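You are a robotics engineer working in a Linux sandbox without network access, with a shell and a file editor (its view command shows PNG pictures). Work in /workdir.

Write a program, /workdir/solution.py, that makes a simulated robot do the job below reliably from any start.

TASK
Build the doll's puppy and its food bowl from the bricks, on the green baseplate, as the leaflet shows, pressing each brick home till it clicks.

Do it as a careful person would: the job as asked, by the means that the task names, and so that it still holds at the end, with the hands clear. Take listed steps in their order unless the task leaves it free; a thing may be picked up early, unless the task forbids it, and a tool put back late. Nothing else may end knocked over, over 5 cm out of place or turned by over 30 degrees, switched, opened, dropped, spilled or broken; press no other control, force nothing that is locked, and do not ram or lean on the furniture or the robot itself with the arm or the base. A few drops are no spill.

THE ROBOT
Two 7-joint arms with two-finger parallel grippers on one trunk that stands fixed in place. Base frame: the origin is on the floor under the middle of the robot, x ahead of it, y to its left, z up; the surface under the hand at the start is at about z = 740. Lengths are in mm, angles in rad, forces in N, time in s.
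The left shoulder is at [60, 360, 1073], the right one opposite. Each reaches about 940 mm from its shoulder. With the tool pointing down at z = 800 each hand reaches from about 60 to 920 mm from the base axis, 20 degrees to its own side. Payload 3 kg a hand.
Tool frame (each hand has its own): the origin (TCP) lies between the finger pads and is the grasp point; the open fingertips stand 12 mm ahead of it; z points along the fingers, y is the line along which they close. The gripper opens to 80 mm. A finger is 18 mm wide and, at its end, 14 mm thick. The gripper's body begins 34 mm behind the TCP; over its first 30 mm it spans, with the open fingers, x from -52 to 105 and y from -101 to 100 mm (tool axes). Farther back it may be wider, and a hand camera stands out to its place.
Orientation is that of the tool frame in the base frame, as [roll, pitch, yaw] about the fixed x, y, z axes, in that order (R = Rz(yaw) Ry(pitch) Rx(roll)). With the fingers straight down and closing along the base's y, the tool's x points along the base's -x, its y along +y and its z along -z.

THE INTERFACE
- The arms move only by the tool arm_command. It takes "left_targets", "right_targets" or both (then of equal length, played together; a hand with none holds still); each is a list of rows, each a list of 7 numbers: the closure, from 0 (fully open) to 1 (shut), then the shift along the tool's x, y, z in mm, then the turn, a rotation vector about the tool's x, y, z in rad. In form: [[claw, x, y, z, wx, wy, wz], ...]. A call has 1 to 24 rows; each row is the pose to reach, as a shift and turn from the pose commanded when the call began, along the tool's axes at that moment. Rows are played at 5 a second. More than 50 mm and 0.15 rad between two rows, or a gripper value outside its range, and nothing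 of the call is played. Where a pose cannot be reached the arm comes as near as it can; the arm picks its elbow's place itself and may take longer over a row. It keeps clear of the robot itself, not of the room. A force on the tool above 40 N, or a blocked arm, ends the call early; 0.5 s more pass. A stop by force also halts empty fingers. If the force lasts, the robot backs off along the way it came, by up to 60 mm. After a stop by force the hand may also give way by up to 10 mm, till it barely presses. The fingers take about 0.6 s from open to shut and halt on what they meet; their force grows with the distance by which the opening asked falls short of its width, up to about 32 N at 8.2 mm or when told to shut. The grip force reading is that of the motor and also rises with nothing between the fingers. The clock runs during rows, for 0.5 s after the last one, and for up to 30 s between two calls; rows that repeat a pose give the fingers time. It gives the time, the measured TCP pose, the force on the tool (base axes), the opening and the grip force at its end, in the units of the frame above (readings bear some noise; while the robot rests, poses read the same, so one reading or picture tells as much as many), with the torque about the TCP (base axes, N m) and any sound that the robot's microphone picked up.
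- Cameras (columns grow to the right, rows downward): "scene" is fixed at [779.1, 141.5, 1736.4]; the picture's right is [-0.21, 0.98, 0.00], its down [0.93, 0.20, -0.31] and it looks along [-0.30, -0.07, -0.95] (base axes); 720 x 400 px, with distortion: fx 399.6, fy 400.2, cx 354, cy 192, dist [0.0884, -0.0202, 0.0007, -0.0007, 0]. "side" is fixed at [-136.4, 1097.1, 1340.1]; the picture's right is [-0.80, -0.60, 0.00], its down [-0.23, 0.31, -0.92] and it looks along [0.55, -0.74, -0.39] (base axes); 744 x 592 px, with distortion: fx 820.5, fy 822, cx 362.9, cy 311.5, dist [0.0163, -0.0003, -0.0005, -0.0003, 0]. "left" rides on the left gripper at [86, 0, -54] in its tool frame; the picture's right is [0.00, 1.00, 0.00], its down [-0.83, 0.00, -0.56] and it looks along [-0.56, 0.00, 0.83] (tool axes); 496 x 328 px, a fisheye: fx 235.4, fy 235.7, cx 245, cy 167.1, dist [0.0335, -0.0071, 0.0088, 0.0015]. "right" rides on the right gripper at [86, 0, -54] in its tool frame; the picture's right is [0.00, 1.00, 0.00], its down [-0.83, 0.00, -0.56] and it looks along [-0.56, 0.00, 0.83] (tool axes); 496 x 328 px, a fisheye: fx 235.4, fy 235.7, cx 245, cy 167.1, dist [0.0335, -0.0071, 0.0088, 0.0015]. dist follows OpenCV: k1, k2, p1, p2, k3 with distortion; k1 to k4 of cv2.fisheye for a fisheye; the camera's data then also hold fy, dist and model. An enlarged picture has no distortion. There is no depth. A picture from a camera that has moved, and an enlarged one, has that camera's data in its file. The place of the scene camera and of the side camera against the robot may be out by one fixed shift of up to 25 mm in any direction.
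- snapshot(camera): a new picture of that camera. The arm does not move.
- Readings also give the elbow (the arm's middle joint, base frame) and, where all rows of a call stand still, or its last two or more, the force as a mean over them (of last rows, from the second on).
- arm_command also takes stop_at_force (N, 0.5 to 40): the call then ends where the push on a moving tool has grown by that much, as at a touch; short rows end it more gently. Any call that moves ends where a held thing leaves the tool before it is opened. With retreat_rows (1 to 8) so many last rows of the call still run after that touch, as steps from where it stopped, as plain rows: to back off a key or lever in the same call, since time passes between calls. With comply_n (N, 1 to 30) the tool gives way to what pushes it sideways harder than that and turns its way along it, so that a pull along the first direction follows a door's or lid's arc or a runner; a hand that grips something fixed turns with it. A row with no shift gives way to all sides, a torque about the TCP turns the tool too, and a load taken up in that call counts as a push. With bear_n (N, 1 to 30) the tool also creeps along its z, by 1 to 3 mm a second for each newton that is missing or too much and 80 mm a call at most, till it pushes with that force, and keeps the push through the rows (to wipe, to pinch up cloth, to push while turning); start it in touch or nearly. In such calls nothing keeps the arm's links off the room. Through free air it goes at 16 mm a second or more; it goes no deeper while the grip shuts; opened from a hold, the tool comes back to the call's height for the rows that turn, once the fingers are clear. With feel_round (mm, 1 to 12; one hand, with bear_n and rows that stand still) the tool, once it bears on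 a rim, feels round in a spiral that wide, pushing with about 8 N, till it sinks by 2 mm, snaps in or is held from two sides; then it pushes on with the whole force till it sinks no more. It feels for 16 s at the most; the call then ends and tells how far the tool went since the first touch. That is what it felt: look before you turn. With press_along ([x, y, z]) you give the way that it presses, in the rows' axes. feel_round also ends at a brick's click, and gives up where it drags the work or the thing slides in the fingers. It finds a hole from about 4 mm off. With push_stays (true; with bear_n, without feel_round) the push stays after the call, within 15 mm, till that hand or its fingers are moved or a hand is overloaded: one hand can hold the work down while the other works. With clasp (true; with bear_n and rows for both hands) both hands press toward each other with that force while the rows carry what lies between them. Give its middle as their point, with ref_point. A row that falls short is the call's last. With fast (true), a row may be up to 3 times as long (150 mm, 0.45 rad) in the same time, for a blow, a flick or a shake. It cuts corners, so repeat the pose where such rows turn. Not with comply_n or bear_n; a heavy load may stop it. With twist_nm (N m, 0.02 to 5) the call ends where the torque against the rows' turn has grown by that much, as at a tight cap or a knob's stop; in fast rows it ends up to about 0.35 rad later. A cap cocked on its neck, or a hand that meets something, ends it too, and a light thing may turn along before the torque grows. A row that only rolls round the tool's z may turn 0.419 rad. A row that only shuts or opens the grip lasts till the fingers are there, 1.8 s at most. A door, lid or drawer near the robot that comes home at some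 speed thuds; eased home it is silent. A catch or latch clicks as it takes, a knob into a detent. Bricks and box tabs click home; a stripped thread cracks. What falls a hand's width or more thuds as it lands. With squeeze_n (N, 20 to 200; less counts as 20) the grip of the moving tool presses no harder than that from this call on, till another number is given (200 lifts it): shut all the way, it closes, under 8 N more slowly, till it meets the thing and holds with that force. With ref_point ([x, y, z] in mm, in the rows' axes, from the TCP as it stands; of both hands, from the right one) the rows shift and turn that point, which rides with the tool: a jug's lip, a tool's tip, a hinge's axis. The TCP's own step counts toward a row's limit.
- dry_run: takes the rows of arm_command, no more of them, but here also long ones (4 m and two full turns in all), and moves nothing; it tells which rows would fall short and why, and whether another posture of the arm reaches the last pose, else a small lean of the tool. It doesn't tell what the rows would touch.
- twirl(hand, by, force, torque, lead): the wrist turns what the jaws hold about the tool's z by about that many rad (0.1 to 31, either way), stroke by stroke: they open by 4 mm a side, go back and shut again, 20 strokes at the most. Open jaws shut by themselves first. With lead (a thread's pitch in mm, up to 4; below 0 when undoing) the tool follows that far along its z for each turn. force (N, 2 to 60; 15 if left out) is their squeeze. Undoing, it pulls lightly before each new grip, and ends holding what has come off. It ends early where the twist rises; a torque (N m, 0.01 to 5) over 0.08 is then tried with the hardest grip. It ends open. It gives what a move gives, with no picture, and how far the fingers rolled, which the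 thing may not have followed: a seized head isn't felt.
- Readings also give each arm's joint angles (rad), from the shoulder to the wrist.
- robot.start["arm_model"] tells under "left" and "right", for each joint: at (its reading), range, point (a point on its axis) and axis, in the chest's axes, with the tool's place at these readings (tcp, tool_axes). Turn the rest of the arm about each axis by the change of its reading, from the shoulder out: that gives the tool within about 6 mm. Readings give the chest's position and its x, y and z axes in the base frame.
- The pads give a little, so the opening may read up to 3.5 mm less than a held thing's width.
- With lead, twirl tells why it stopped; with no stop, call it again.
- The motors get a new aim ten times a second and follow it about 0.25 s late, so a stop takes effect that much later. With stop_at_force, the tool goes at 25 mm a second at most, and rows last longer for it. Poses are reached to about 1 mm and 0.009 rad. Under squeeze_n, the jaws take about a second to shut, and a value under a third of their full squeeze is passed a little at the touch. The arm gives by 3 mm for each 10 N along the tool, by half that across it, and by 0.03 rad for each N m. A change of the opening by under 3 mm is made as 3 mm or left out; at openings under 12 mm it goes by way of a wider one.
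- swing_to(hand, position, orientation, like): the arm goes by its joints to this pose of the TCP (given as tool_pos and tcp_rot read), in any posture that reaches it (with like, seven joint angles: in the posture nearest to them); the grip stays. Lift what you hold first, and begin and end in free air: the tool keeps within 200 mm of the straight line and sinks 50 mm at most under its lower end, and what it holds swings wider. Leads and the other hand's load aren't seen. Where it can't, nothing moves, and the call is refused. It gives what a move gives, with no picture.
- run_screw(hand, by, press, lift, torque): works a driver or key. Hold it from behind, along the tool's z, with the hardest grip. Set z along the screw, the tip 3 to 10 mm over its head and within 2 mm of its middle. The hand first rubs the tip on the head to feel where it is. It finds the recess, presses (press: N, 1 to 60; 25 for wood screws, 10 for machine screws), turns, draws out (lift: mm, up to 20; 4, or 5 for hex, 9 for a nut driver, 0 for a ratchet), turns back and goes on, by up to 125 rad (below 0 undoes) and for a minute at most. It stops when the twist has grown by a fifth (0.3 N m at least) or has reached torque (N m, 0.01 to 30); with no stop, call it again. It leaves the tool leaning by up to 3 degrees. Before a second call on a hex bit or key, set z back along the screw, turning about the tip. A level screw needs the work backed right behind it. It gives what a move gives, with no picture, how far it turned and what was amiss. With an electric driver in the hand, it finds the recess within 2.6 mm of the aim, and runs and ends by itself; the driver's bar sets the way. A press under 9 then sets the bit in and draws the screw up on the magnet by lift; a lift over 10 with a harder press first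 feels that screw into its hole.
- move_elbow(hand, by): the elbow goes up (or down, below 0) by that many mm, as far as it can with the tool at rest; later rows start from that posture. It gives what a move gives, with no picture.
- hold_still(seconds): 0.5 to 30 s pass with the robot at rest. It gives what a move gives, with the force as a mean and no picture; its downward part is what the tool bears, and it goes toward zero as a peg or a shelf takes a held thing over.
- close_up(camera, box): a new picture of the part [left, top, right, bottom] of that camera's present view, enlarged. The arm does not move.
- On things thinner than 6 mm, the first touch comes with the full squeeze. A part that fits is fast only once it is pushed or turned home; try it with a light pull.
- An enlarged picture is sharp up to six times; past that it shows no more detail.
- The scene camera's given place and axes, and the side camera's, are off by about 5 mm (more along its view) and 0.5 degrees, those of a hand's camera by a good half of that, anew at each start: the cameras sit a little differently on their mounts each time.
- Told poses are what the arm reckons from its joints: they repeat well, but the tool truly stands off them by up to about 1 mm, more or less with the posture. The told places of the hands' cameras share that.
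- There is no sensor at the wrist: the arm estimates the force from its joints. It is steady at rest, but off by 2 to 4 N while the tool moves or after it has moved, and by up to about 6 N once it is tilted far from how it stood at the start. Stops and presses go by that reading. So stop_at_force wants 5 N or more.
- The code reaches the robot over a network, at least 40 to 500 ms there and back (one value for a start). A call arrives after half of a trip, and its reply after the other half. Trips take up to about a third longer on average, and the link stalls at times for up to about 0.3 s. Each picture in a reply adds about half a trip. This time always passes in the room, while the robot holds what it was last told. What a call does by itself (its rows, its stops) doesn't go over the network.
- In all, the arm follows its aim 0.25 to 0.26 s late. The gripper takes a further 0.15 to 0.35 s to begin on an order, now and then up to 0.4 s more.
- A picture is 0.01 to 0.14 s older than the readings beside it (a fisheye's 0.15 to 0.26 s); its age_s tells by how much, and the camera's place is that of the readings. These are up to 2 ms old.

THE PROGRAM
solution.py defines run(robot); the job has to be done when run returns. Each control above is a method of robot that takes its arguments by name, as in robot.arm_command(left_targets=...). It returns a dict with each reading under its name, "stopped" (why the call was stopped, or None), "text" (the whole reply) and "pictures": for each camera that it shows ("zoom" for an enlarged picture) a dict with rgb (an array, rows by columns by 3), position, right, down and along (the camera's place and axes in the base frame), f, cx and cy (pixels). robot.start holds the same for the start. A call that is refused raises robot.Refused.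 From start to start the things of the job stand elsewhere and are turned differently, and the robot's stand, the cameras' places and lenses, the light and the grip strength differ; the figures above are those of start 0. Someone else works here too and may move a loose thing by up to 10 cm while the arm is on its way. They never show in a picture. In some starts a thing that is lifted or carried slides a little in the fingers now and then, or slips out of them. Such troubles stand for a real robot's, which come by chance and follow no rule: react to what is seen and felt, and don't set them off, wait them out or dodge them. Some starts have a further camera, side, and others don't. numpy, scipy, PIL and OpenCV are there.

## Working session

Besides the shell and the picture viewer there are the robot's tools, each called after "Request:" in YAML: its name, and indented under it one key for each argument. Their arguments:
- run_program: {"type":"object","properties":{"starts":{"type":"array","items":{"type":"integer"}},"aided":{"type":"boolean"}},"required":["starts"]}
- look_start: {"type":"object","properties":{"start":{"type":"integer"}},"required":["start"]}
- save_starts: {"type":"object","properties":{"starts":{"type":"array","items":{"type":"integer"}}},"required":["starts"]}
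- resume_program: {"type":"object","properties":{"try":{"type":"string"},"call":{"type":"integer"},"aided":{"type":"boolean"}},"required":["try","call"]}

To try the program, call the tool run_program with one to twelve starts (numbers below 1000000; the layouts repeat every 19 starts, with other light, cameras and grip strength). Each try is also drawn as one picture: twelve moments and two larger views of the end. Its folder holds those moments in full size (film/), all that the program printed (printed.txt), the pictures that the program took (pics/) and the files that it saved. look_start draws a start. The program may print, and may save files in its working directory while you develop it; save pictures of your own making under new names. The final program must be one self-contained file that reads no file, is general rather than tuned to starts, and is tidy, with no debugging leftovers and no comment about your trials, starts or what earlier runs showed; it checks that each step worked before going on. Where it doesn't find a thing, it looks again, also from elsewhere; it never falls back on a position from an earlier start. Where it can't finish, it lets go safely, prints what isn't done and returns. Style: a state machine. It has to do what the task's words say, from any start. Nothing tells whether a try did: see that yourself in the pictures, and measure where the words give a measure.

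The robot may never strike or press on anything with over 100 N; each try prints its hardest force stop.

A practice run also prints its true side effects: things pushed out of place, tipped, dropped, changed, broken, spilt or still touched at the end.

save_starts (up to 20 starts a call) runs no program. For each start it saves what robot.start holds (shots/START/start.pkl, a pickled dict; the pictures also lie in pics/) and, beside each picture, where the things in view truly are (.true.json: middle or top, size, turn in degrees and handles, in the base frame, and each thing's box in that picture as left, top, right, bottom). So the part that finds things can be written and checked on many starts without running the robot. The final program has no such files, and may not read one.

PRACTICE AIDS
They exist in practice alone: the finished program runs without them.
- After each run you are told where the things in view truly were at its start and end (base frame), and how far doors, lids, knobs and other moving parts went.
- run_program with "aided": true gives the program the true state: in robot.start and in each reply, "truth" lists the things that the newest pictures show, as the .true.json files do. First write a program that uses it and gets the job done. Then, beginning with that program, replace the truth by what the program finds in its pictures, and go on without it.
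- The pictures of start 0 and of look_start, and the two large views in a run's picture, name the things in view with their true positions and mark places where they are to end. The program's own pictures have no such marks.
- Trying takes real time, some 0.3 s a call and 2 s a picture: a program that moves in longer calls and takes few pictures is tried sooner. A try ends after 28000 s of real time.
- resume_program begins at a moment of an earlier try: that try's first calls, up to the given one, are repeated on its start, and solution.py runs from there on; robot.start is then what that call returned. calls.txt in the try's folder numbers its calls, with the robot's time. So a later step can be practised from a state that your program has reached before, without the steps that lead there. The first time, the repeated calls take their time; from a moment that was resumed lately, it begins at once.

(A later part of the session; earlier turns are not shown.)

```bash
cd /workdir && cat src/a_model.py src/b_vision.py
```

```text
"""Builds the doll's puppy and its food bowl from bricks on the green baseplate.

The hand cameras find the pieces by colour and by fitting the edges of their
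known shapes.  Every piece is picked, lined up with its seat in one picture that
shows both, pressed until it clicks and then looked at again.  Lengths are in mm,
angles in rad, and a pose is a 4 x 4 matrix in the robot's base frame.
"""
from collections import Counter
from contextlib import suppress
from dataclasses import dataclass, field
from enum import Enum, auto
from itertools import chain, islice, product

import cv2
import numpy as np
from scipy import ndimage
from scipy.spatial import cKDTree
from scipy.spatial.transform import Rotation

# ---------------------------------------------------------------- geometry

QUARTER = np.pi / 2
FINGERS_DOWN = np.diag([-1.0, 1.0, -1.0, 1.0])


def shift(x=0.0, y=0.0, z=0.0):
    pose = np.eye(4)
    pose[:3, 3] = x, y, z
    return pose


def turn(x=0.0, y=0.0, z=0.0):
    pose = np.eye(4)
    pose[:3, :3] = cv2.Rodrigues(np.array([x, y, z], float))[0]
    return pose


def level(x, y, z, yaw):
    return shift(x, y, z) @ turn(z=yaw)


def inverse(pose):
    back = np.eye(4)
    back[:3, :3] = pose[:3, :3].T
    back[:3, 3] = -pose[:3, :3].T @ pose[:3, 3]
    return back


def apply(pose, points):
    return np.asarray(points, float) @ pose[:3, :3].T + pose[:3, 3]


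def offset(start, end):
    """Shift and rotation vector from one pose to another, in the first one's axes."""
    step = inverse(start) @ end
    return np.r_[step[:3, 3], Rotation.from_matrix(step[:3, :3]).as_rotvec()]


def moved(pose, step):
    return pose @ shift(*step[:3]) @ turn(*step[3:])


def raised(pose, height):
    return shift(z=height) @ pose


def heading(pose):
    """The turn about the vertical of a piece, or of a tool that points down."""
    return np.arctan2(-pose[0, 1], pose[1, 1])


def levelled(pose, z):
    return level(*pose[:2, 3], z, heading(pose))


def wrap(angle, period=2 * np.pi):
    return (angle + period / 2) % period - period / 2


def apart(a, b):
    """Horizontal distance between two poses."""
    return float(np.hypot(*(a[:2, 3] - b[:2, 3])))


def block(x, y, z):
    """The bounding planes (normal, distance) of a box with the given ranges."""
    return np.array([[-1, 0, 0, -x[0]], [1, 0, 0, x[1]], [0, -1, 0, -y[0]],
                     [0, 1, 0, y[1]], [0, 0, -1, -z[0]], [0, 0, 1, z[1]]], float)


@dataclass
class Edges:
    """Edge samples of a rigid body, in its own frame."""
    points: np.ndarray
    directions: np.ndarray
    on_stud: np.ndarray

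    @classmethod
    def along(cls, lines, spacing):
        points, directions = [], []
        for a, b in np.asarray(lines, float):
            length = np.linalg.norm(b - a)
            count = max(2, int(length / spacing))
            points.append(a + np.outer((np.arange(count) + 0.7) / (count + 0.4), b - a))
            directions.append(np.tile((b - a) / length, (count, 1)))
        return cls(np.vstack(points), np.vstack(directions), np.zeros(sum(map(len, points)), bool))

    @classmethod
    def rings(cls, centres, z, radii):
        angle = np.arange(12) * np.pi / 6 + 0.13
        ring = np.c_[np.cos(angle), np.sin(angle), 0 * angle]
        points = np.reshape([ring * radius + [x, y, z] for x, y in centres for radius in radii], (-1, 3))
        directions = np.tile(ring[:, [1, 0, 2]] * [-1, 1, 0], (len(radii) * len(centres), 1))
        return cls(points, directions, np.ones(len(points), bool))

    @classmethod
    def joined(cls, parts):
        return cls(*(np.concatenate([getattr(part, name) for part in parts])
                     for name in ("points", "directions", "on_stud")))

    def __len__(self):
        return len(self.points)

    def __getitem__(self, pick):
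        return Edges(self.points[pick], self.directions[pick], self.on_stud[pick])

    def placed(self, pose):
        return Edges(apply(pose, self.points), self.directions @ pose[:3, :3].T, self.on_stud)


# ---------------------------------------------------------------- the bricks and the leaflet's plan

PITCH, BRICK, PLATE = 16.0, 19.2, 6.4
STUD_HEIGHT, STUD_RADII, TUBE_RADII, PIN_RADII = 4.3, (4.62, 2.88), (6.5, 5.0), (3.0,)
PLAY, BEVEL, WALL, SLOPE_LIP = 0.1, 0.17, 2.8, 7.1
TABLE = 740.0


def stud_grid(long, wide):
    return (np.array(list(product(range(long), range(wide)))) - [(long - 1) / 2, (wide - 1) / 2]) * PITCH


def ring_of(corners):
    """The lines that join corners to a closed ring."""
    return list(zip(corners, corners[1:] + corners[:1]))


class Shape:
    """A piece's body, studs and edges; the origin is the middle of its underside."""

    def __init__(self, long, wide, height, form="studded"):
        self.half = np.array([long, wide]) * PITCH / 2 - PLAY
        self.height, self.area, self.sloped = height, long * wide * PITCH ** 2, form == "sloped"
        self.period = 2 * np.pi if self.sloped else QUARTER if long == wide else np.pi
        (a, b), low, high = self.half - BEVEL, BEVEL, height - BEVEL
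        grid = stud_grid(long, wide)
        count = wide * {"studded": long, "sloped": 1, "smooth": 0}[form]
        self.studs = grid[:count]
        self.crown = self.studs.mean(0) if count else np.zeros(2)
        self.top = height + (STUD_HEIGHT if count else 0.0)
        self.planes = block((-a, a), (-b, b), (low, high))
        profile = [(-a, low), (a, low), (a, high), (-a, high)]
        if self.sloped:
            profile[2:3] = [(a, SLOPE_LIP), (0, high)]
            normal = np.array([high - SLOPE_LIP, 0, a]) / np.hypot(high - SLOPE_LIP, a)
            self.planes = np.vstack([self.planes, np.r_[normal, normal[2] * high]])
        lines = [((x, -b, z), (x, b, z)) for x, z in profile]
        lines += [line for y in (-b, b) for line in ring_of([(x, y, z) for x, z in profile])]
        rims = Edges.rings(self.studs, self.top, STUD_RADII)
        self.edges = Edges.joined([Edges.along(lines, 1.5), rims])
        self.absent_studs = Edges.rings(grid[count:], height + STUD_HEIGHT, STUD_RADII)
        hollow = ring_of([(x * (a - WALL), y * (b - WALL), 0) for x, y in ((1, 1), (1, -1), (-1, -1), (-1, 1))])
        tubes = Edges.rings(stud_grid(long - 1, max(wide - 1, 1)), 0, TUBE_RADII if wide > 1 else PIN_RADII)
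        self.underside = Edges.joined([Edges.along(hollow, 1.5), tubes])
        self.middle = np.array([0, 0, height / 2])
        self.hull = np.vstack([np.reshape(lines, (-1, 3)), rims.points])
        self.surface = np.vstack([Edges.along(lines, 4.0).points, np.reshape(lines, (-1, 3)),
                                  rims.points[::3], [(0, 0, height)]])

    def edges_facing(self, eye):
        """The edges, with the studs only for an eye above them and the hollow only for one below."""
        if eye[2] > self.top:
            return self.edges
        return Edges.joined([self.edges[~self.edges.on_stud]] + [self.underside] * int(eye[2] < 0))


@dataclass(frozen=True, eq=False)
class Kind:
    name: str
    colour: str
    shape: Shape


SQUARE_BRICK, SQUARE_PLATE = Shape(2, 2, BRICK), Shape(2, 2, PLATE)
SQUARE_TILE = Shape(2, 2, PLATE, "smooth")
BASEPLATE = Kind("green baseplate", "green", Shape(10, 6, PLATE))
WHITE_2X2 = Kind("white 2x2 brick", "white", SQUARE_BRICK)
WHITE_2X3 = Kind("white 2x3 brick", "white", Shape(3, 2, BRICK))
WHITE_2X6 = Kind("white 2x6 plate", "white", Shape(6, 2, PLATE))
ORANGE_2X2 = Kind("orange 2x2 brick", "orange", SQUARE_BRICK)
ORANGE_2X4 = Kind("orange 2x4 brick", "orange", Shape(4, 2, BRICK))
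ORANGE_PLATE = Kind("orange 2x4 plate", "orange", Shape(4, 2, PLATE))
ORANGE_SLOPE = Kind("orange sloped brick", "orange", Shape(2, 2, BRICK, "sloped"))
BLUE_2X2 = Kind("blue 2x2 brick", "blue", SQUARE_BRICK)
YELLOW_TILE = Kind("yellow 2x2 tile", "yellow", SQUARE_TILE)
BROWN_TILE = Kind("brown 2x2 tile", "brown", SQUARE_TILE)
BROWN_1X2 = Kind("brown 1x2 brick", "brown", Shape(2, 1, BRICK))
BLACK_TILE = Kind("black 1x2 tile", "black", Shape(2, 1, PLATE, "smooth"))
RED_PLATE = Kind("red 2x2 plate", "red", SQUARE_PLATE)
PINK_PLATE = Kind("pink 2x2 plate", "pink", SQUARE_PLATE)


@dataclass(frozen=True, eq=False)
class Seat:
    """Where a piece belongs on the baseplate; its height is counted in plates, and so many studs hold it."""
    step: int
    kind: Kind
    x: float
    y: float
    plates: int
    studs: int = 4
    crosswise: bool = False
    overhanging: bool = False

    @property
    def pose(self):
        return level(self.x, self.y, self.plates * PLATE, QUARTER * self.crosswise)


# The puppy looks along the baseplate's +x, with the bowl at its right.
PLAN = [
    Seat(2, WHITE_2X2, -48, 0, 1), Seat(2, WHITE_2X2, 16, 0, 1),
    Seat(3, ORANGE_2X2, -48, 0, 4), Seat(3, ORANGE_2X2, 16, 0, 4),
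    Seat(4, BLUE_2X2, 64, -32, 1), Seat(4, YELLOW_TILE, 64, -32, 4),
    Seat(5, WHITE_2X6, -16, 0, 7, studs=8),
    Seat(6, ORANGE_2X4, -32, 0, 8, studs=8), Seat(6, WHITE_2X2, 16, 0, 8),
    Seat(7, BROWN_TILE, -16, 0, 11), Seat(7, RED_PLATE, 16, 0, 11),
    Seat(7, ORANGE_SLOPE, -48, 0, 11),
    Seat(8, WHITE_2X3, 24, 0, 12),
    Seat(9, ORANGE_PLATE, 16, 0, 15, crosswise=True),
    Seat(9, BLACK_TILE, 40, 0, 15, studs=2, crosswise=True, overhanging=True),
    Seat(10, ORANGE_2X2, 16, 0, 16),
    Seat(10, BROWN_1X2, 16, 24, 16, studs=2, overhanging=True),
    Seat(10, BROWN_1X2, 16, -24, 16, studs=2, overhanging=True),
    Seat(11, ORANGE_PLATE, 16, 0, 19, studs=8, crosswise=True), Seat(11, PINK_PLATE, 16, 0, 20),
]
KINDS = list(dict.fromkeys(seat.kind for seat in PLAN))


@dataclass(eq=False)
class Piece:
    kind: Kind
    pose: np.ndarray
    score: float = 1.0

    @property
    def body(self):
        return self.kind.shape, self.pose

    @property
    def astray(self):
        """Whether it does anything but stand upright on the table."""
        return not np.allclose(self.pose[2], [0, 0, 1, TABLE])

    def like_poses(self):
        """All upright poses in which the piece looks the same."""
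        angles = [0] if self.astray else np.arange(0, 6, self.kind.shape.period)
        return [self.pose @ turn(z=angle) for angle in angles]

    def pose_like(self, other):
        return min(self.like_poses(), key=lambda pose: abs(wrap(heading(pose) - heading(other))))


# ---------------------------------------------------------------- the gripper, in its tool frame

TIP, FINGER_HALF, WIDEST = 12.0, 9.4, 80.0
# Boxes, each given by its x, y and z ranges; a finger's y counts from its pad.
FINGER = [((-FINGER_HALF, FINGER_HALF), (0, 14.5), (-7, TIP)), ((-10, 10), (8, 18), (-13, -5)),
          ((-10, 10), (8, 21), (-13, -9)), ((-10.5, 10.5), (12, 24), (-17, -13)),
          ((-10.5, 10.5), (12, 26.5), (-35, -17))]
PALM = ((-22, 22), (-101, 101), (-66, -34))
HOUSING = [((-30, 30), (-101, 101), (-112, -66)), ((-55, 0), (-15, 15), (-112, -45)),
           ((0, 106), (-18, 18), (-112, -50)), ((-48, 48), (-92, 48), (-170, -110)),
           ((-75, 75), (-75, 75), (-260, -150))]


def finger_blocks(opening):
    near = [(x, (opening / 2 + y[0], opening / 2 + y[1]), z) for x, y, z in FINGER]
    return near + [(x, (-y[1], -y[0]), z) for x, y, z in near]


def pad_edges(opening):
    """The edges of the black finger pads that a hand's camera sees."""
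    lines = np.array([[(8.6, 9.5, 9.0), (9.6, 9.0, -6.7)], [(8.6, 3.0, 9.0), (8.6, 12.0, 9.0)],
                      [(9.6, 3.0, -6.7), (9.6, 9.0, -6.7)], [(-7.5, 2.0, -6.7), (-7.5, 7.9, -6.7)],
                      [(9.6, 7.9, -6.7), (-7.5, 7.9, -6.7)]]) + [0, opening / 2, 0]
    return Edges.along([*lines, *(lines * [1, -1, 1])], 0.6)


# ---------------------------------------------------------------- fitting edges in pictures

BINS = 12


def colour_slopes(rgb, blur):
    """A picture's colour gradients and the strength that sets an edge apart from the grain."""
    tone = np.log(cv2.GaussianBlur(rgb.astype(np.float32), (0, 0), blur) + 24.0)
    across = cv2.Sobel(tone, cv2.CV_32F, 1, 0, scale=blur / 8)
    down = cv2.Sobel(tone, cv2.CV_32F, 0, 1, scale=blur / 8)
    grain = np.median(np.sqrt((across[::3, ::3] ** 2 + down[::3, ::3] ** 2).sum(-1)))
    return across, down, 0.012 + 1.5 * float(grain)


class View:
    """A picture without distortion, its camera's pose (x right, y down, z ahead) and its gripper (pose, opening)."""

    def __init__(self, rgb, pose, focal, centre, gripper):
        self.rgb, self.pose, self.focal, self.centre = rgb, pose, focal, np.asarray(centre, float)
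        self.gripper = gripper
        self.eye = pose[:3, 3]
        self.matrix = np.array([[focal, 0, centre[0]], [0, focal, centre[1]], [0, 0, 1.0]])
        self._slopes, self._votes = {}, {}

    def project(self, points):
        local = apply(inverse(self.pose), points)
        return self.centre + self.focal * local[..., :2] / np.maximum(local[..., 2:], 1.0)

    def on_plane(self, pixels, z):
        pixels = np.asarray(pixels, float)
        rays = np.concatenate([(pixels - self.centre) / self.focal, np.ones_like(pixels[..., :1])], -1)
        rays = rays @ self.pose[:3, :3].T
        return self.eye + rays * (z - self.eye[2]) / rays[..., 2:]

    def contains(self, pixels, margin=3):
        size = np.array(self.rgb.shape[1::-1])
        return np.all((pixels >= margin) & (pixels < size - margin), axis=-1)

    def crop(self, rows, columns):
        centre = self.centre - [columns.start, rows.start]
        return View(self.rgb[rows, columns], self.pose, self.focal, centre, self.gripper)

    def scale(self, point):
        """Pixels per mm at a point."""
        return self.focal / ((point - self.eye) @ self.pose[:3, 2])

    def slopes(self, blur):
        if blur not in self._slopes:
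            self._slopes[blur] = colour_slopes(self.rgb, blur)
        return self._slopes[blur]

    def votes(self, blur):
        """For each edge direction, how much each pixel looks like such an edge (0 to 1)."""
        if blur not in self._votes:
            across, down, grain = self.slopes(blur)
            xx, xy, yy = ((a * b).sum(-1) for a, b in ((across, across), (across, down), (down, down)))
            maps = self._votes[blur] = np.empty((BINS, *xx.shape), np.float32)
            for index, angle in enumerate(np.arange(BINS) * np.pi / BINS):
                c, s = np.float32(np.cos(angle)), np.float32(np.sin(angle))
                normal = np.maximum(c * c * xx + 2 * c * s * xy + s * s * yy, 0)
                maps[index] = normal / (normal + 4 * np.maximum(xx + yy - normal, 0) + grain ** 2)
        return self._votes[blur]


def shaded_by_solid(planes, eye, points):
    """Which points a convex solid hides from the eye."""
    start = planes[:, :3] @ eye - planes[:, 3] + 0.08
    rate = (points - eye) @ planes[:, :3].T
    cross = -start / np.where(np.abs(rate) < 1e-9, 1e-9, rate)
    enter = np.where(rate < 0, cross, 0).max(1)
    leave = np.where(rate >= 0, cross, 1).min(1)
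    return enter < np.minimum(leave, 1)


def shaded_by_piece(shape, pose, eye, points):
    back = inverse(pose)
    eye, points = apply(back, eye), apply(back, points)
    hidden = shaded_by_solid(shape.planes, eye, points)
    if len(shape.studs) and eye[2] > shape.top:
        low, high = shape.studs.min(0), shape.studs.max(0)
        for z in np.linspace(shape.height, shape.top, 3):
            below = points[:, 2] < min(z + 0.01, shape.top - 0.1)
            part = (z - eye[2]) / np.minimum(points[:, 2:] - eye[2], -1e-6)
            at = eye[:2] + part * (points[:, :2] - eye[:2])
            stud = np.clip(low + np.round((at - low) / PITCH) * PITCH, low, high)
            hidden |= below & (np.linalg.norm(at - stud, axis=1) < STUD_RADII[0] + 0.3)
    return hidden


def in_picture(view, edges, pose):
    """The edges' pixels, their unit normals, and the pixels' derivatives by the body's six motions."""
    to_camera = inverse(view.pose) @ pose
    local = apply(to_camera, edges.points)
    depth = np.maximum(local[:, 2], 1.0)
    flat = local[:, :2] / depth[:, None]
    axes = to_camera[:3, :3]
    by_shift = (axes[:2] - flat[:, :, None] * axes[2]) * (view.focal / depth)[:, None, None]
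    by_turn = np.cross(edges.points[:, None, :], by_shift)
    along = np.einsum("nij,nj->ni", by_shift, edges.directions)
    normals = along[:, ::-1] * [1, -1] / (np.linalg.norm(along, axis=1, keepdims=True) + 1e-9)
    return view.centre + view.focal * flat, normals, np.concatenate([by_shift, by_turn], 2)


def in_sight(view, points, bodies):
    """Which points lie in a picture and are hidden neither by its gripper nor by the bodies (shape, pose)."""
    seen = view.contains(view.project(points))
    for shape, pose in bodies:
        seen[seen] = ~shaded_by_piece(shape, pose, view.eye, points[seen])
    back = inverse(view.gripper[0])
    for ranges in finger_blocks(view.gripper[1]) + [PALM]:
        planes = block(*ranges) + [0, 0, 0, 0.5]
        seen[seen] = ~shaded_by_solid(planes, apply(back, view.eye), apply(back, points[seen]))
    return seen


def visible_edges(view, parts, pose, others=()):
    """The edges that a view shows of a body made of parts (shape, pose in the body), among other bodies."""
    edges = Edges.joined([shape.edges_facing(apply(inverse(pose @ at), view.eye)).placed(at) for shape, at in parts])
    return edges[in_sight(view, apply(pose, edges.points), [(shape, pose @ at) for shape, at in parts] + list(others))]


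def edge_votes(view, pixels, normals, blur):
    """The picture's support for edges at the given pixels; any leading axes are kept."""
    votes = view.votes(blur)
    bins = np.round(np.arctan2(normals[:, 1], normals[:, 0]) * BINS / np.pi).astype(int) % BINS
    column = np.clip(np.rint(pixels[..., 0]).astype(np.int32), 0, votes.shape[2] - 1)
    row = np.clip(np.rint(pixels[..., 1]).astype(np.int32), 0, votes.shape[1] - 1)
    return votes[bins, row, column]


def blur_for(pixels):
    return min((1.0, 1.5, 2.2, 3.2, 4.5), key=lambda blur: abs(blur - pixels))


def search_pose(view, edges, pose, reach, spacing=0.7, most=260):
    """The best supported pose on a grid; reach gives the range of each of the six motions."""
    edges = edges[np.unique(np.linspace(0, len(edges) - 1, most).astype(int))]
    scale = view.scale(apply(pose, edges.points.mean(0)))
    lever = np.sqrt((edges.points ** 2).sum(1).mean())
    steps = np.r_[[spacing] * 3, [1.3 * spacing / lever] * 3]
    axes = [np.arange(-np.ceil(r / s), np.ceil(r / s) + 1) * s for r, s in zip(reach, steps)]
    shifts = np.stack(np.meshgrid(*axes[:3]), -1).reshape(-1, 3)
    best, best_score = pose, -np.inf
    for angles in np.stack(np.meshgrid(*axes[3:]), -1).reshape(-1, 3):
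        turned = pose @ turn(*angles)
        _, normals, _ = in_picture(view, edges, turned)
        points = apply(turned, edges.points) + (shifts @ pose[:3, :3].T)[:, None]
        score = edge_votes(view, view.project(points), normals, blur_for(0.45 * spacing * scale)).mean(1)
        if score.max() > best_score:
            best, best_score = pose @ shift(*shifts[score.argmax()]) @ turn(*angles), score.max()
    return best


def nearest_edges(view, pixels, normals, window, blur):
    """How far along its normal each sample lies from the picture's edge, and that edge's weight."""
    across, down, grain = view.slopes(blur)
    reach = np.linspace(-window, window, 2 * int(np.ceil(window / 0.6)) + 1)
    at = (pixels[:, None] + reach[:, None] * normals[:, None]).astype(np.float32)
    gx, gy = (cv2.remap(image, at[..., 0], at[..., 1], cv2.INTER_LINEAR) for image in (across, down))
    nx, ny = normals[:, 0, None, None], normals[:, 1, None, None]
    strength = ((gx * nx + gy * ny) ** 2).sum(-1)
    quality = strength / (strength + 4 * ((gx * ny - gy * nx) ** 2).sum(-1) + grain ** 2)
    strength = np.sqrt(strength)
    peak = (strength[:, 1:-1] >= strength[:, :-2]) & (strength[:, 1:-1] > strength[:, 2:])
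    merit = peak * (quality * strength ** 0.3 * np.exp(-(reach / window) ** 2))[:, 1:-1]
    rows, index = np.arange(len(pixels)), merit.argmax(1) + 1
    before, top, after = (strength[rows, index + k] for k in (-1, 0, 1))
    between = np.clip(0.5 * (after - before) / (2 * top - before - after + 1e-9), -0.5, 0.5)
    return reach[index] + between * (reach[1] - reach[0]), quality[rows, index] * peak.any(1)


def refine_pose(sightings, pose, prior, spread, window=1.0):
    """Least-squares pose from (view, edges) pairs, held to a prior pose by the given spread."""
    stiffness = np.diag(1.0 / np.square(spread))
    for width in window * np.array([1.0, 1.0, 0.7, 0.7, 0.5, 0.5]):
        matrix, pull = stiffness.copy(), stiffness @ offset(pose, prior)
        for view, edges in (sighting for sighting in sightings if len(sighting[1])):
            scale = view.scale(apply(pose, edges.points.mean(0)))
            pixels, normals, motion = in_picture(view, edges, pose)
            reach = max(width * scale, 1.8)
            error, weight = nearest_edges(view, pixels, normals, reach, blur_for(0.15 * scale))
            rows = np.einsum("ni,nij->nj", normals, motion)
            weight = weight / (1 + (error / (0.4 * reach)) ** 2) / (0.6 * scale) ** 2
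            matrix += rows.T @ (rows * weight[:, None])
            pull += rows.T @ (error * weight)
        pose = moved(pose, np.linalg.solve(matrix, pull))
    return pose


def support(view, edges, pose):
    """How well the picture bears out the edges at this pose, from 0 to 1."""
    if len(edges) < 8:
        return 0.0
    scale = view.scale(apply(pose, edges.points.mean(0)))
    pixels, normals, _ = in_picture(view, edges, pose)
    near = max(0.3 * scale, 1.1)
    error, weight = nearest_edges(view, pixels, normals, 2 * near, blur_for(0.15 * scale))
    return float(np.mean(weight * np.exp(-0.5 * (error / near) ** 2)))


def balanced_support(view, edges, pose):
    """Support in which studs and outer edges count alike, as studs also match one row off."""
    groups = [group for group in (edges[edges.on_stud], edges[~edges.on_stud]) if len(group) >= 8]
    return float(np.prod([support(view, group, pose) for group in groups]) ** (1 / len(groups))) if groups else 0.0
```

```bash
cd /workdir && cat src/c_finding.py src/c_strays.py
```

```text
# ---------------------------------------------------------------- finding things on the table


def plan_view(views, low, high, grain=0.5):
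    """Pictures taken from one place, joined into one that looks straight down on the table.

    It spans the rectangle from low to high (x, y) at the given mm per pixel, with the
    base's y to the right and its x downward.  What no picture shows stays black.
    """
    eye = views[0].eye
    pose = np.array([[0, 1, 0, eye[0]], [1, 0, 0, eye[1]], [0, 0, -1, eye[2]], [0, 0, 0, 1.0]])
    rows, columns = ((np.asarray(high) - low) / grain).astype(int)
    plan = View(None, pose, (eye[2] - TABLE) / grain, (eye[:2] - low)[::-1] / grain, views[0].gripper)
    total, weight = np.zeros((rows, columns, 3), np.float32), np.zeros((rows, columns), np.float32)
    for view in views:
        mapping = plan.matrix @ pose[:3, :3].T @ view.pose[:3, :3] @ np.linalg.inv(view.matrix)
        inside = np.zeros(view.rgb.shape[:2], np.uint8)
        inside[2:-2, 2:-2] = view.rgb[2:-2, 2:-2].any(-1)
        share = np.minimum(cv2.distanceTransform(inside, cv2.DIST_C, 3), 20)
        share = cv2.warpPerspective(share, mapping, (columns, rows))
        shrink = 0.4 * grain * view.focal / (eye[2] - TABLE)
        source = cv2.GaussianBlur(view.rgb, (0, 0), shrink) if shrink > 0.6 else view.rgb
        total += cv2.warpPerspective(source, mapping, (columns, rows)) * share[..., None]
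        weight += share
    plan.rgb = (total / np.maximum(weight, 1e-6)[..., None]).astype(np.uint8)
    return plan


# Each colour as it looks beside wood of the first colour, with its range from shade to full light.
PALETTE = [("wood", (170, 135, 100), 0.5, 1.5), ("wood", (112, 80, 56), 0.65, 1.2),
           ("white", (176, 158, 154), 0.5, 1.6), ("orange", (178, 63, 7), 0.6, 1.45),
           ("yellow", (190, 113, 4), 0.55, 1.45), ("brown", (86, 37, 17), 0.4, 1.4),
           ("red", (125, 9, 8), 0.35, 1.6), ("pink", (195, 80, 112), 0.5, 1.4),
           ("blue", (14, 34, 105), 0.35, 1.7), ("green", (14, 70, 22), 0.4, 1.8),
           ("black", (29, 21, 23), 0.3, 1.8)]
COLOURS = [*dict.fromkeys(entry[0] for entry in PALETTE), "unseen"]
WOOD, GREEN, UNSEEN = map(COLOURS.index, ("wood", "green", "unseen"))
FAMILIES = [("white",), ("orange",), ("yellow",), ("brown", "black"), ("red",), ("pink",), ("blue",)]
FAINT, FAIRLY, CLEARLY = 0.25, 0.36, 0.42   # scores of how well a thing is seen
LEAFLET_HEIGHT, LEAFLET_LEAN = 310.0, np.radians(28)
LOW_CLUTTER, TALL_CLUTTER = 30.0, 70.0


def colour_table():
    """The nearest palette colour for every RGB value, in steps of four."""
    samples = [(COLOURS.index(name), np.array(rgb) * light) for name, rgb, dim, bright in PALETTE
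               for light in np.geomspace(dim, bright, 14)]
    tree = cKDTree(np.log(np.array([rgb for _, rgb in samples]) + 30.0))
    cube = np.moveaxis(np.mgrid[2:320:4, 2:320:4, 2:320:4], 0, -1)
    return np.array([index for index, _ in samples], np.uint8)[tree.query(np.log(cube + 30.0))[1]]


COLOUR_TABLE = colour_table()


def wood_colour(rgb):
    """The table's colour in a picture that shows a good deal of it."""
    pixels = cv2.blur(rgb, (5, 5))[::4, ::4].reshape(-1, 3).astype(float)
    pixels = pixels[(pixels.min(1) > 20) & (pixels.max(1) < 250)]
    tint = np.log(pixels[:, [0, 2]] / pixels[:, 1:2])
    middle = np.array([0.28, -0.33])
    for radius in (0.17, 0.13, 0.1, 0.1):
        near = np.linalg.norm(tint - middle, axis=1) < radius
        if near.sum() < 50:
            return np.array(PALETTE[0][1], float)
        middle = np.median(tint[near], axis=0)
    return np.median(pixels[near], axis=0)


def colour_labels(view):
    """The colour of each pixel as an index of COLOURS; the fingers count as unseen."""
    balanced = np.arange(256)[None, :, None] * (PALETTE[0][1] / wood_colour(view.rgb))
    steps = cv2.LUT(cv2.GaussianBlur(view.rgb, (0, 0), 1.0), np.uint8(np.minimum(balanced / 4, len(COLOUR_TABLE) - 1)))
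    labels = cv2.medianBlur(COLOUR_TABLE[steps[..., 0], steps[..., 1], steps[..., 2]], 5)
    tool, opening = view.gripper
    fingers = covered_by(view, [apply(tool, list(product(*ranges))) for ranges in finger_blocks(opening + 1)])
    labels[cv2.dilate(fingers | ~view.rgb.any(-1), disc(2)) > 0] = UNSEEN
    return labels


def labelled(labels, colours):
    return np.uint8(np.isin(labels, [COLOURS.index(colour) for colour in colours]))


def disc(radius):
    return cv2.getStructuringElement(cv2.MORPH_ELLIPSE, (2 * int(round(radius)) + 1,) * 2)


def square(side):
    return np.ones((int(side),) * 2, np.uint8)


def values_at(image, view, points):
    pixels = np.int32(np.rint(view.project(points)))
    inside = view.contains(pixels, 0)
    return image[pixels[..., 1] * inside, pixels[..., 0] * inside] * inside


def outline(view, shape, pose):
    return cv2.convexHull(np.int32(np.rint(view.project(apply(pose, shape.hull)))))[:, 0]


def covered_by(view, hulls):
    """The pixels that lie inside any of the given sets of points."""
    mask = np.zeros(view.rgb.shape[:2], np.uint8)
    for hull in hulls:
        cv2.fillConvexPoly(mask, cv2.convexHull(np.int32(np.rint(view.project(hull)))), 1)
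    return mask


def silhouettes(view, bodies):
    return covered_by(view, [apply(pose, shape.hull) for shape, pose in bodies])


def match_outline(plan, blob, shape):
    """The upright poses in which a shape's outline covers a blob best."""
    rows, columns = np.nonzero(blob)
    spot = plan.on_plane([columns.mean(), rows.mean()], TABLE + shape.height / 2)
    pad = int(np.linalg.norm(shape.half) * plan.scale(spot)) + 25
    gain = np.float32(blob[rows.min():rows.max() + 1, columns.min():columns.max() + 1]) - 0.5
    gain = cv2.copyMakeBorder(gain, pad, pad, pad, pad, cv2.BORDER_CONSTANT, value=-0.5)[::2, ::2]
    corner = np.array([columns.min(), rows.min()]) - pad
    poses, scores = [], []
    for yaw in np.arange(0, shape.period, np.pi / 24):
        pose = level(*spot[:2], TABLE, yaw)
        polygon = outline(plan, shape, pose)
        origin = polygon.min(0)
        stamp = np.zeros((np.ptp(polygon, axis=0) // 2 + 1)[::-1], np.float32)
        cv2.fillConvexPoly(stamp, (polygon - origin) // 2, 1.0)
        _, score, _, at = cv2.minMaxLoc(cv2.matchTemplate(gain, stamp, cv2.TM_CCORR))
        slide = plan.on_plane([corner + 2 * np.array(at), origin], TABLE + shape.height / 2)
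        poses.append(shift(*(slide[0] - slide[1])) @ pose)
        scores.append(score)
    scores = np.array(scores)
    peaks = np.flatnonzero((scores >= np.roll(scores, 1)) & (scores > np.roll(scores, -1)))
    return [poses[i] for i in sorted(peaks, key=lambda i: -scores[i])[:4] if scores[i] > 0.75 * scores.max()]


def fit_standing(view, parts, pose, reach, others=()):
    """The pose and the score of a body that stands on the table near a given pose."""
    spacing = max(0.7, reach / 8)
    edges = visible_edges(view, parts, pose, others)
    if len(edges) < 20:
        return pose, 0.0
    pose = search_pose(view, edges, pose, [reach, reach, 0, 0, 0, 0.1], spacing)
    edges = visible_edges(view, parts, pose, others)
    pose = refine_pose([(view, edges)], pose, pose, [3, 3, 0.5, 1e-5, 1e-5, 0.2], 1.5 * spacing)
    return pose, balanced_support(view, edges, pose)


def fit_piece(view, kind, pose, reach, others=()):
    pose, score = fit_standing(view, [(kind.shape, np.eye(4))], pose, reach, others)
    doubt = support(view, kind.shape.absent_studs, pose)
    if not len(kind.shape.studs):
        doubt = max(doubt, support(view, kind.shape.underside, raised(pose, kind.shape.height)))
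    return Piece(kind, levelled(pose, TABLE), score * (1 - doubt))


def best_row(view, parts, pose, others=()):
    """A baseplate's pose, or one a stud's pitch or half a turn off it if the picture holds more evidence for that."""
    steps = [shift(PITCH * x, PITCH * y) for x, y in ((1, 0), (-1, 0), (0, 1), (0, -1))] + [turn(z=np.pi)]
    poses = [pose] + [pose @ step for step in steps]
    edges = [visible_edges(view, parts, at, others) for at in poses]
    evidence = np.array([len(seen) * (support(view, seen, at) - FAINT) for seen, at in zip(edges, poses)])
    evidence[0] += 0.04 * abs(evidence[0])
    return poses[evidence.argmax()]


def colours_agree(view, labels, parts, pose):
    """How far colours bear out a baseplate's pose: no wood shows through it, and no green through its pieces."""
    plate, *pieces = [(shape, pose @ at) for shape, at in parts]
    on_pieces = silhouettes(view, pieces) > 0
    faults = labels[silhouettes(view, [plate]) > on_pieces] == WOOD, labels[on_pieces] == GREEN
    return np.prod([1 - fault.sum() / max(len(fault), 1) for fault in faults])


def guess_baseplate(plan, labels):
    """Poses in which the baseplate covers a patch of green and keeps off the wood round it."""
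    scale = plan.scale([0, 0, TABLE])
    green = cv2.morphologyEx(np.uint8(labels == GREEN), cv2.MORPH_CLOSE, disc(2 * scale))
    green = cv2.morphologyEx(green, cv2.MORPH_OPEN, disc(3 * scale))
    patches = {}
    for bridge in (6, 45):
        count, blobs = cv2.connectedComponents(cv2.dilate(green, square(bridge * scale)))
        patches |= {blob.sum(): blob for blob in ((blobs == index) & green for index in range(1, count))}
    for area, blob in patches.items():
        if 0.25 < area / (BASEPLATE.shape.area * scale ** 2) < 1.5:
            filled = cv2.fillConvexPoly(np.zeros_like(green), cv2.convexHull(cv2.findNonZero(blob)), 1)
            hidden = cv2.dilate(filled, square(90 * scale)) & (labels != WOOD)
            yield from match_outline(plan, np.maximum(filled, 0.45 * hidden), BASEPLATE.shape)


def settle_baseplate(plan, labels, parts, guess):
    """The poses and scores at which a baseplate comes to fit, either way round, starting from a guess."""
    column, row = np.int32(plan.project(guess[:3, 3]))
    reach = int(170 * plan.scale(guess[:3, 3]))
    window = tuple(slice(max(middle - reach, 0), max(middle + reach, 0)) for middle in (row, column))
    view = plan.crop(*window)
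    for pose in Piece(BASEPLATE, guess).like_poses() if min(view.rgb.shape[:2]) > reach / 2 else []:
        for _ in range(5):
            fitted, score = fit_standing(view, parts, pose, 8.0)
            pose = best_row(view, parts, fitted)
            if pose is fitted:
                yield pose, score * colours_agree(view, labels[window], parts, pose)
                break


def find_baseplate(plan, labels, parts, former):
    """The pose and the score of the baseplate, with what is built on it, if a plan view shows all of it."""
    guesses = ([] if former is None else [former]) + list(guess_baseplate(plan, labels))
    fits = [fit for guess in guesses for fit in settle_baseplate(plan, labels, parts, guess)]
    pose, score = max(fits, key=lambda fit: fit[1], default=(None, 0.0))
    whole = score > 0 and plan.contains(outline(plan, BASEPLATE.shape, pose), -8).all()
    return (pose, score) if whole else (None, 0.0)


def find_pieces(plan, labels):
    """The pieces that stand on the wood in a plan view."""
    scale = plan.scale([0, 0, TABLE])
    found = []
    for family in FAMILIES:
        kinds = [kind for kind in KINDS if kind.colour in family]
        areas = [kind.shape.area * scale ** 2 for kind in kinds]
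        mask = cv2.morphologyEx(labelled(labels, family), cv2.MORPH_CLOSE, disc(1.5 * scale))
        for _ in range(3):
            mask = cv2.morphologyEx(mask, cv2.MORPH_OPEN, disc(3 * scale))
            _, blobs, stats, _ = cv2.connectedComponentsWithStats(mask)
            mask[:] = 0
            for index, (left, top, width, height, area) in enumerate(stats[1:], 1):
                if not 0.5 * min(areas) < area < 4 * max(areas):
                    continue
                margin = int(30 * scale)
                window = (slice(max(top - margin, 0), top + height + margin),
                          slice(max(left - margin, 0), left + width + margin))
                view, blob = plan.crop(*window), np.uint8(blobs[window] == index)
                pieces = explain_blob(view, labels[window], blob, kinds)
                best = max(pieces, key=lambda piece: piece.score, default=None)
                if best is not None and best.score > FAINT:
                    found.append(best)
                    mask[window] |= blob > cv2.dilate(silhouettes(view, [best.body]), disc(2 * scale))
    return found


def is_gone(plan, labels, piece):
    """Whether a plan view shows bare wood where a piece was."""
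    wood = labels[silhouettes(plan, [piece.body]) > 0] == WOOD
    return wood.sum() > 0.4 * cv2.contourArea(outline(plan, *piece.body))


def explain_blob(plan, labels, blob, kinds):
    """The pieces that may account for a blob of colour, scored by edges, colour and extent."""
    scale = plan.scale([0, 0, TABLE])
    for kind in kinds:
        if blob.sum() < 0.5 * kind.shape.area * scale ** 2:
            continue
        for pose in match_outline(plan, blob, kind.shape):
            piece = fit_piece(plan, kind, pose, 3.0)
            if not plan.contains(outline(plan, *piece.body)).all():
                continue
            inside = silhouettes(plan, [piece.body])
            rim = cv2.dilate(inside, disc(5 * scale)) > cv2.dilate(inside, disc(1.5 * scale))
            if np.mean(labels[rim] == WOOD) < 0.35 or np.mean(labels[rim] == UNSEEN) > 0.1:
                continue
            own_colour = np.mean(labels[inside > 0] == COLOURS.index(kind.colour))
            piece.score *= (0.3 + 0.45 * blob[inside > 0].mean() + 0.25 * own_colour) * (1 - blob[rim].mean())
            yield piece


def columns_over(points, height):
    """Points that fill the space from the table up to a height over the given places."""
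    return np.vstack([points + [0, 0, up] for up in np.linspace(0, height, int(height / 10) + 1)])


def find_leaflets(plan, labels, behind):
    """Points on the printed boards that lean back beyond a given x; each has a straight foot with wood before it."""
    scale = plan.scale([0, 0, TABLE])
    down, grain = colour_slopes(plan.rgb, 1.5)[1:]
    contrast = np.linalg.norm(down, axis=-1)
    ridges = (contrast > 3 * grain) & (contrast == ndimage.maximum_filter1d(contrast, int(4 * scale), axis=0))
    lines = cv2.HoughLinesP(cv2.dilate(np.uint8(ridges), disc(1)), 1, np.pi / 720, int(60 * scale),
                            minLineLength=70 * scale, maxLineGap=12 * scale)
    paper, boards = labelled(labels, ["white", "green"]), []
    for a, b in plan.on_plane(np.reshape([] if lines is None else lines, (-1, 2, 2)), TABLE):
        length = np.linalg.norm(b - a)
        back = np.sign(b[1] - a[1]) * np.array([b[1] - a[1], a[0] - b[0], 0]) / length
        foot = np.linspace(a, b, int(length / 10) + 2)
        wood, near, far = (values_at(mask, plan, foot + np.linspace(*span, 6)[:, None, None] * back).mean()
                           for mask, span in ((labels == WOOD, (-18, -6)), (paper, (3, 20)), (paper, (40, 60))))
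        if back[0] > 0.8 and max(a[0], b[0]) > behind and wood > 0.75 and near > 0.3 and far > 0.2:
            depths = np.arange(-6, 9, 0.5)
            on_paper = values_at(paper, plan, foot + depths[:, None, None] * back)
            foot += ndimage.median_filter(depths[on_paper.argmax(0)] * on_paper.any(0), 7)[:, None] * back
            rise = back * np.sin(LEAFLET_LEAN) + [0, 0, np.cos(LEAFLET_LEAN)]
            boards.append(np.vstack([foot + rise * up for up in np.arange(0, LEAFLET_HEIGHT, 10.0)]))
    return boards


def find_clutter(plan, labels, explained):
    """Points that bound whatever else stands on the table; brightly coloured things count as tall."""
    scale = plan.scale([0, 0, TABLE])
    free = cv2.dilate(explained, disc(9 * scale)) == 0
    stride = int(7 * scale)
    points = []
    for names, height, width in ((("brown", "black"), LOW_CLUTTER, 1.5),
                                 (("yellow", "pink", "red", "orange", "green", "blue"), TALL_CLUTTER, 4)):
        mask = cv2.morphologyEx(labelled(labels, names) & free, cv2.MORPH_OPEN, disc(width * scale))
        _, blobs, stats, _ = cv2.connectedComponentsWithStats(mask)
        mask &= stats[blobs, cv2.CC_STAT_AREA] > 100 * scale ** 2
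        rims = cv2.findContours(mask, cv2.RETR_EXTERNAL, cv2.CHAIN_APPROX_NONE)[0]
        pixels = np.vstack([np.empty((0, 2))] + [rim[::stride, 0] for rim in rims])
        points.append(columns_over(plan.on_plane(pixels, TABLE), height))
    return np.vstack(points)


# ---------------------------------------------------------------- finding a piece that may lie anyhow

FACES_UP = [turn(x=count * QUARTER) for count in range(4)] + [turn(y=QUARTER), turn(y=-QUARTER)]
# What each colour may be taken for, in the shade of a piece's own hollow for instance.
SHADES = {"white": ["white"], "orange": ["orange", "red"], "yellow": ["yellow", "orange"], "red": ["red"],
          "pink": ["pink", "red"], "blue": ["blue"], "brown": ["brown", "black"], "black": ["black", "brown"]}


def depth_inside(points, bodies):
    """How deep points lie inside any of the bodies (shape, pose); outside them it is below zero."""
    depths = [(shape.planes[:, 3] - apply(inverse(pose), points) @ shape.planes[:, :3].T).min(-1)
              for shape, pose in bodies]
    return np.max(depths + [np.full(points.shape[:-1], -np.inf)], axis=0)


def unexplained(view, mask, kind, known):
    """The part of a mask of a kind's colour that the known pieces do not account for."""
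    alike = [piece.body for piece in known if piece.kind.colour in SHADES[kind.colour]]
    return mask > cv2.dilate(silhouettes(view, alike), disc(3))


def coloured_spaces(views, masks, kind, place, known, build):
    """Clouds of points round a place that have a kind's colour from every side, the largest first."""
    bodies = [piece.body for piece in known]
    top = max([TABLE + 30] + [pose[2, 3] + shape.top for shape, pose in bodies])
    grid = np.moveaxis(np.mgrid[-90:91:3, -90:91:3, TABLE + 1:top + 36:3], 0, -1) + [*place[:2], 0]
    votes = sum(np.float32(values_at(unexplained(view, mask, kind, known), view, grid))
                for view, mask in zip(views, masks))
    likely = votes > 1.5
    votes[likely] *= depth_inside(grid[likely], build) < -1
    for view, mask in zip(views, masks):
        votes[likely] -= in_sight(view, grid[likely], bodies) > values_at(mask, view, grid[likely])
    votes = ndimage.gaussian_filter(np.maximum(votes - 1.5, 0), 1.0)
    regions, count = ndimage.label(votes > 0.25 * votes.max())
    sizes = ndimage.sum(votes, regions, np.arange(count + 1))
    return [grid[regions == index] for index in 1 + np.argsort(-sizes[1:])[:3] if sizes[index] > 10]


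def likely_axes(views, masks, count=7):
    """The sets of three square axes along which most of the edges inside the masks run."""
    frames = Rotation.random(40000, random_state=0).as_matrix()
    directions = frames[:5000, :, 2]
    votes = np.zeros(len(directions))
    for view, mask in zip(views, masks):
        across, down, grain = view.slopes(1.0)
        xx, xy, yy = ((a * b).sum(-1) for a, b in ((across, across), (across, down), (down, down)))
        rows, columns = np.nonzero(mask & (xx + yy > 4 * grain ** 2))
        rows, columns = (index[::len(index) // 1000 + 1] for index in (rows, columns))
        angle = 0.5 * np.arctan2(2 * xy, xx - yy)[rows, columns]
        rays = np.c_[(np.c_[columns, rows] - view.centre) / view.focal, np.ones(len(rows))]
        normals = np.cross(rays, np.c_[-np.sin(angle), np.cos(angle), 0 * angle])
        local = np.float32(directions @ view.pose[:3, :3])
        off, along = (local @ np.float32(v.T / np.linalg.norm(v, axis=1)) for v in (normals, rays))
        votes += np.sqrt(np.exp(-off ** 2 / (0.005 * (1.001 - along ** 2))).sum(1) / (len(rows) + 100))
    nearest = cKDTree(np.vstack([directions, -directions])).query(frames.swapaxes(1, 2))[1]
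    frames = frames[np.argsort(-votes[nearest % len(directions)].sum(1))]
    for _ in range(count):
        pose = np.eye(4)
        pose[:3, :3] = frames[0]
        yield pose
        frames = frames[np.abs(frames[0].T @ frames).max(1).min(1) < 0.985]


def best_shift(sightings, masks, pose, reach):
    """The evidence and the pose after the shift that lays the most edges on edges in the masks."""
    shifts = np.stack(np.meshgrid(*(np.arange(-most, most, 1.6) for most in reach)), -1).reshape(-1, 3)
    shifts = shifts @ pose[:3, :3].T
    total = np.zeros(len(shifts))
    for (view, edges), mask in zip(sightings, masks):
        some = edges[::len(edges) // 70 + 1]
        points = apply(pose, some.points) + shifts[:, None]
        votes = edge_votes(view, view.project(points), in_picture(view, some, pose)[1], 1.5)
        total += (votes * values_at(mask, view, points) - FAINT).sum(1) * len(edges) / max(len(some), 1)
    return total.max(), shift(*shifts[total.argmax()]) @ pose


def fit_stray(views, masks, kind, space, bodies):
    """The evidence for the piece, turned any way, that the pictures bear out best near a cloud of points."""
    shape, middle = kind.shape, space.mean(0)

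    def sightings(pose):
        return [(view, visible_edges(view, [(shape, np.eye(4))], pose, bodies)) for view in views]

    def polished(pose):
        for window in (3.0, 2.2, 1.5):
            pose = refine_pose(sightings(pose), pose, pose, [5, 5, 5, 0.2, 0.2, 0.2], window)
        counts, supports = np.transpose([
            (len(edges), support(view, edges, refine_pose([(view, edges)], pose, pose, [0.7] * 3 + [0.004] * 3)))
            for view, edges in sightings(pose)])
        return counts @ (supports - FAINT), Piece(kind, pose, counts @ supports / (counts.sum() + 20))

    masks = [cv2.dilate(mask, disc(1.5 * view.scale(middle))) for view, mask in zip(views, masks)]
    near = [mask & cv2.dilate(covered_by(view, [space]), disc(7 * view.scale(middle)))
            for view, mask in zip(views, masks)]
    guesses = [shift(*middle) @ axes @ face @ turn(z=angle) @ shift(*-shape.middle)
               for axes in likely_axes(views, near) for face in FACES_UP
               for angle in np.arange(0, shape.period - 0.1, QUARTER)]
    reach = 8 + 0.45 * np.r_[shape.half, shape.height]
    guesses = sorted((best_shift(sightings(pose), masks, pose, reach) for pose in guesses), key=lambda fit: -fit[0])
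    return max((polished(pose) for _, pose in guesses[:16]), key=lambda fit: fit[0])


def find_stray(views, kind, place, known, build):
    """The piece of a kind that pictures from several sides show near a place, among known pieces and the build."""
    known = [piece for piece in known if apart(piece.pose, shift(*place)) < 200]
    masks = [labelled(colour_labels(view), SHADES[kind.colour]) for view in views]
    fits = [fit_stray(views, masks, kind, space, [piece.body for piece in known])
            for space in coloured_spaces(views, masks, kind, place, known, build)]
    for evidence, piece in sorted(fits, key=lambda fit: -fit[0]):
        points = apply(piece.pose, np.vstack([kind.shape.surface, kind.shape.middle]))
        if piece.score > CLEARLY and evidence > 80 and depth_inside(points, build).max() < 2.8:
            if piece.pose[2, 2] > 0.98 and piece.pose[2, 3] < TABLE + 2.0:
                piece.pose = levelled(piece.pose, TABLE)
            return piece
    return None


def suspect_places(scans, kind, last, glimpses, known):
    """Where a kind was last or was seen faintly, and where plan views show its colour with no known piece there."""
    ranked = [(80.0, last)] + [(50.0, place) for place in glimpses]
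    for plan, labels in scans:
        scale = plan.scale([0, 0, TABLE])
        mask = np.uint8(unexplained(plan, labelled(labels, SHADES[kind.colour]), kind, known))
        mask = cv2.morphologyEx(cv2.morphologyEx(mask, cv2.MORPH_CLOSE, disc(scale)), cv2.MORPH_OPEN, disc(2 * scale))
        _, _, stats, centres = cv2.connectedComponentsWithStats(mask)
        for area, centre in zip(stats[1:, cv2.CC_STAT_AREA] / scale ** 2, centres[1:]):
            place, share = plan.on_plane(centre, TABLE + 10), area / kind.shape.area
            if area > 60 and share < 4:
                ranked.append((np.linalg.norm((place - last)[:2]) / 2 + 40 * abs(np.log(share)), place))
    places = []
    for _, place in sorted(ranked, key=lambda entry: entry[0]):
        if all(np.linalg.norm((place - other)[:2]) > 35 for other in places):
            places.append(place)
    return places[:5]
```

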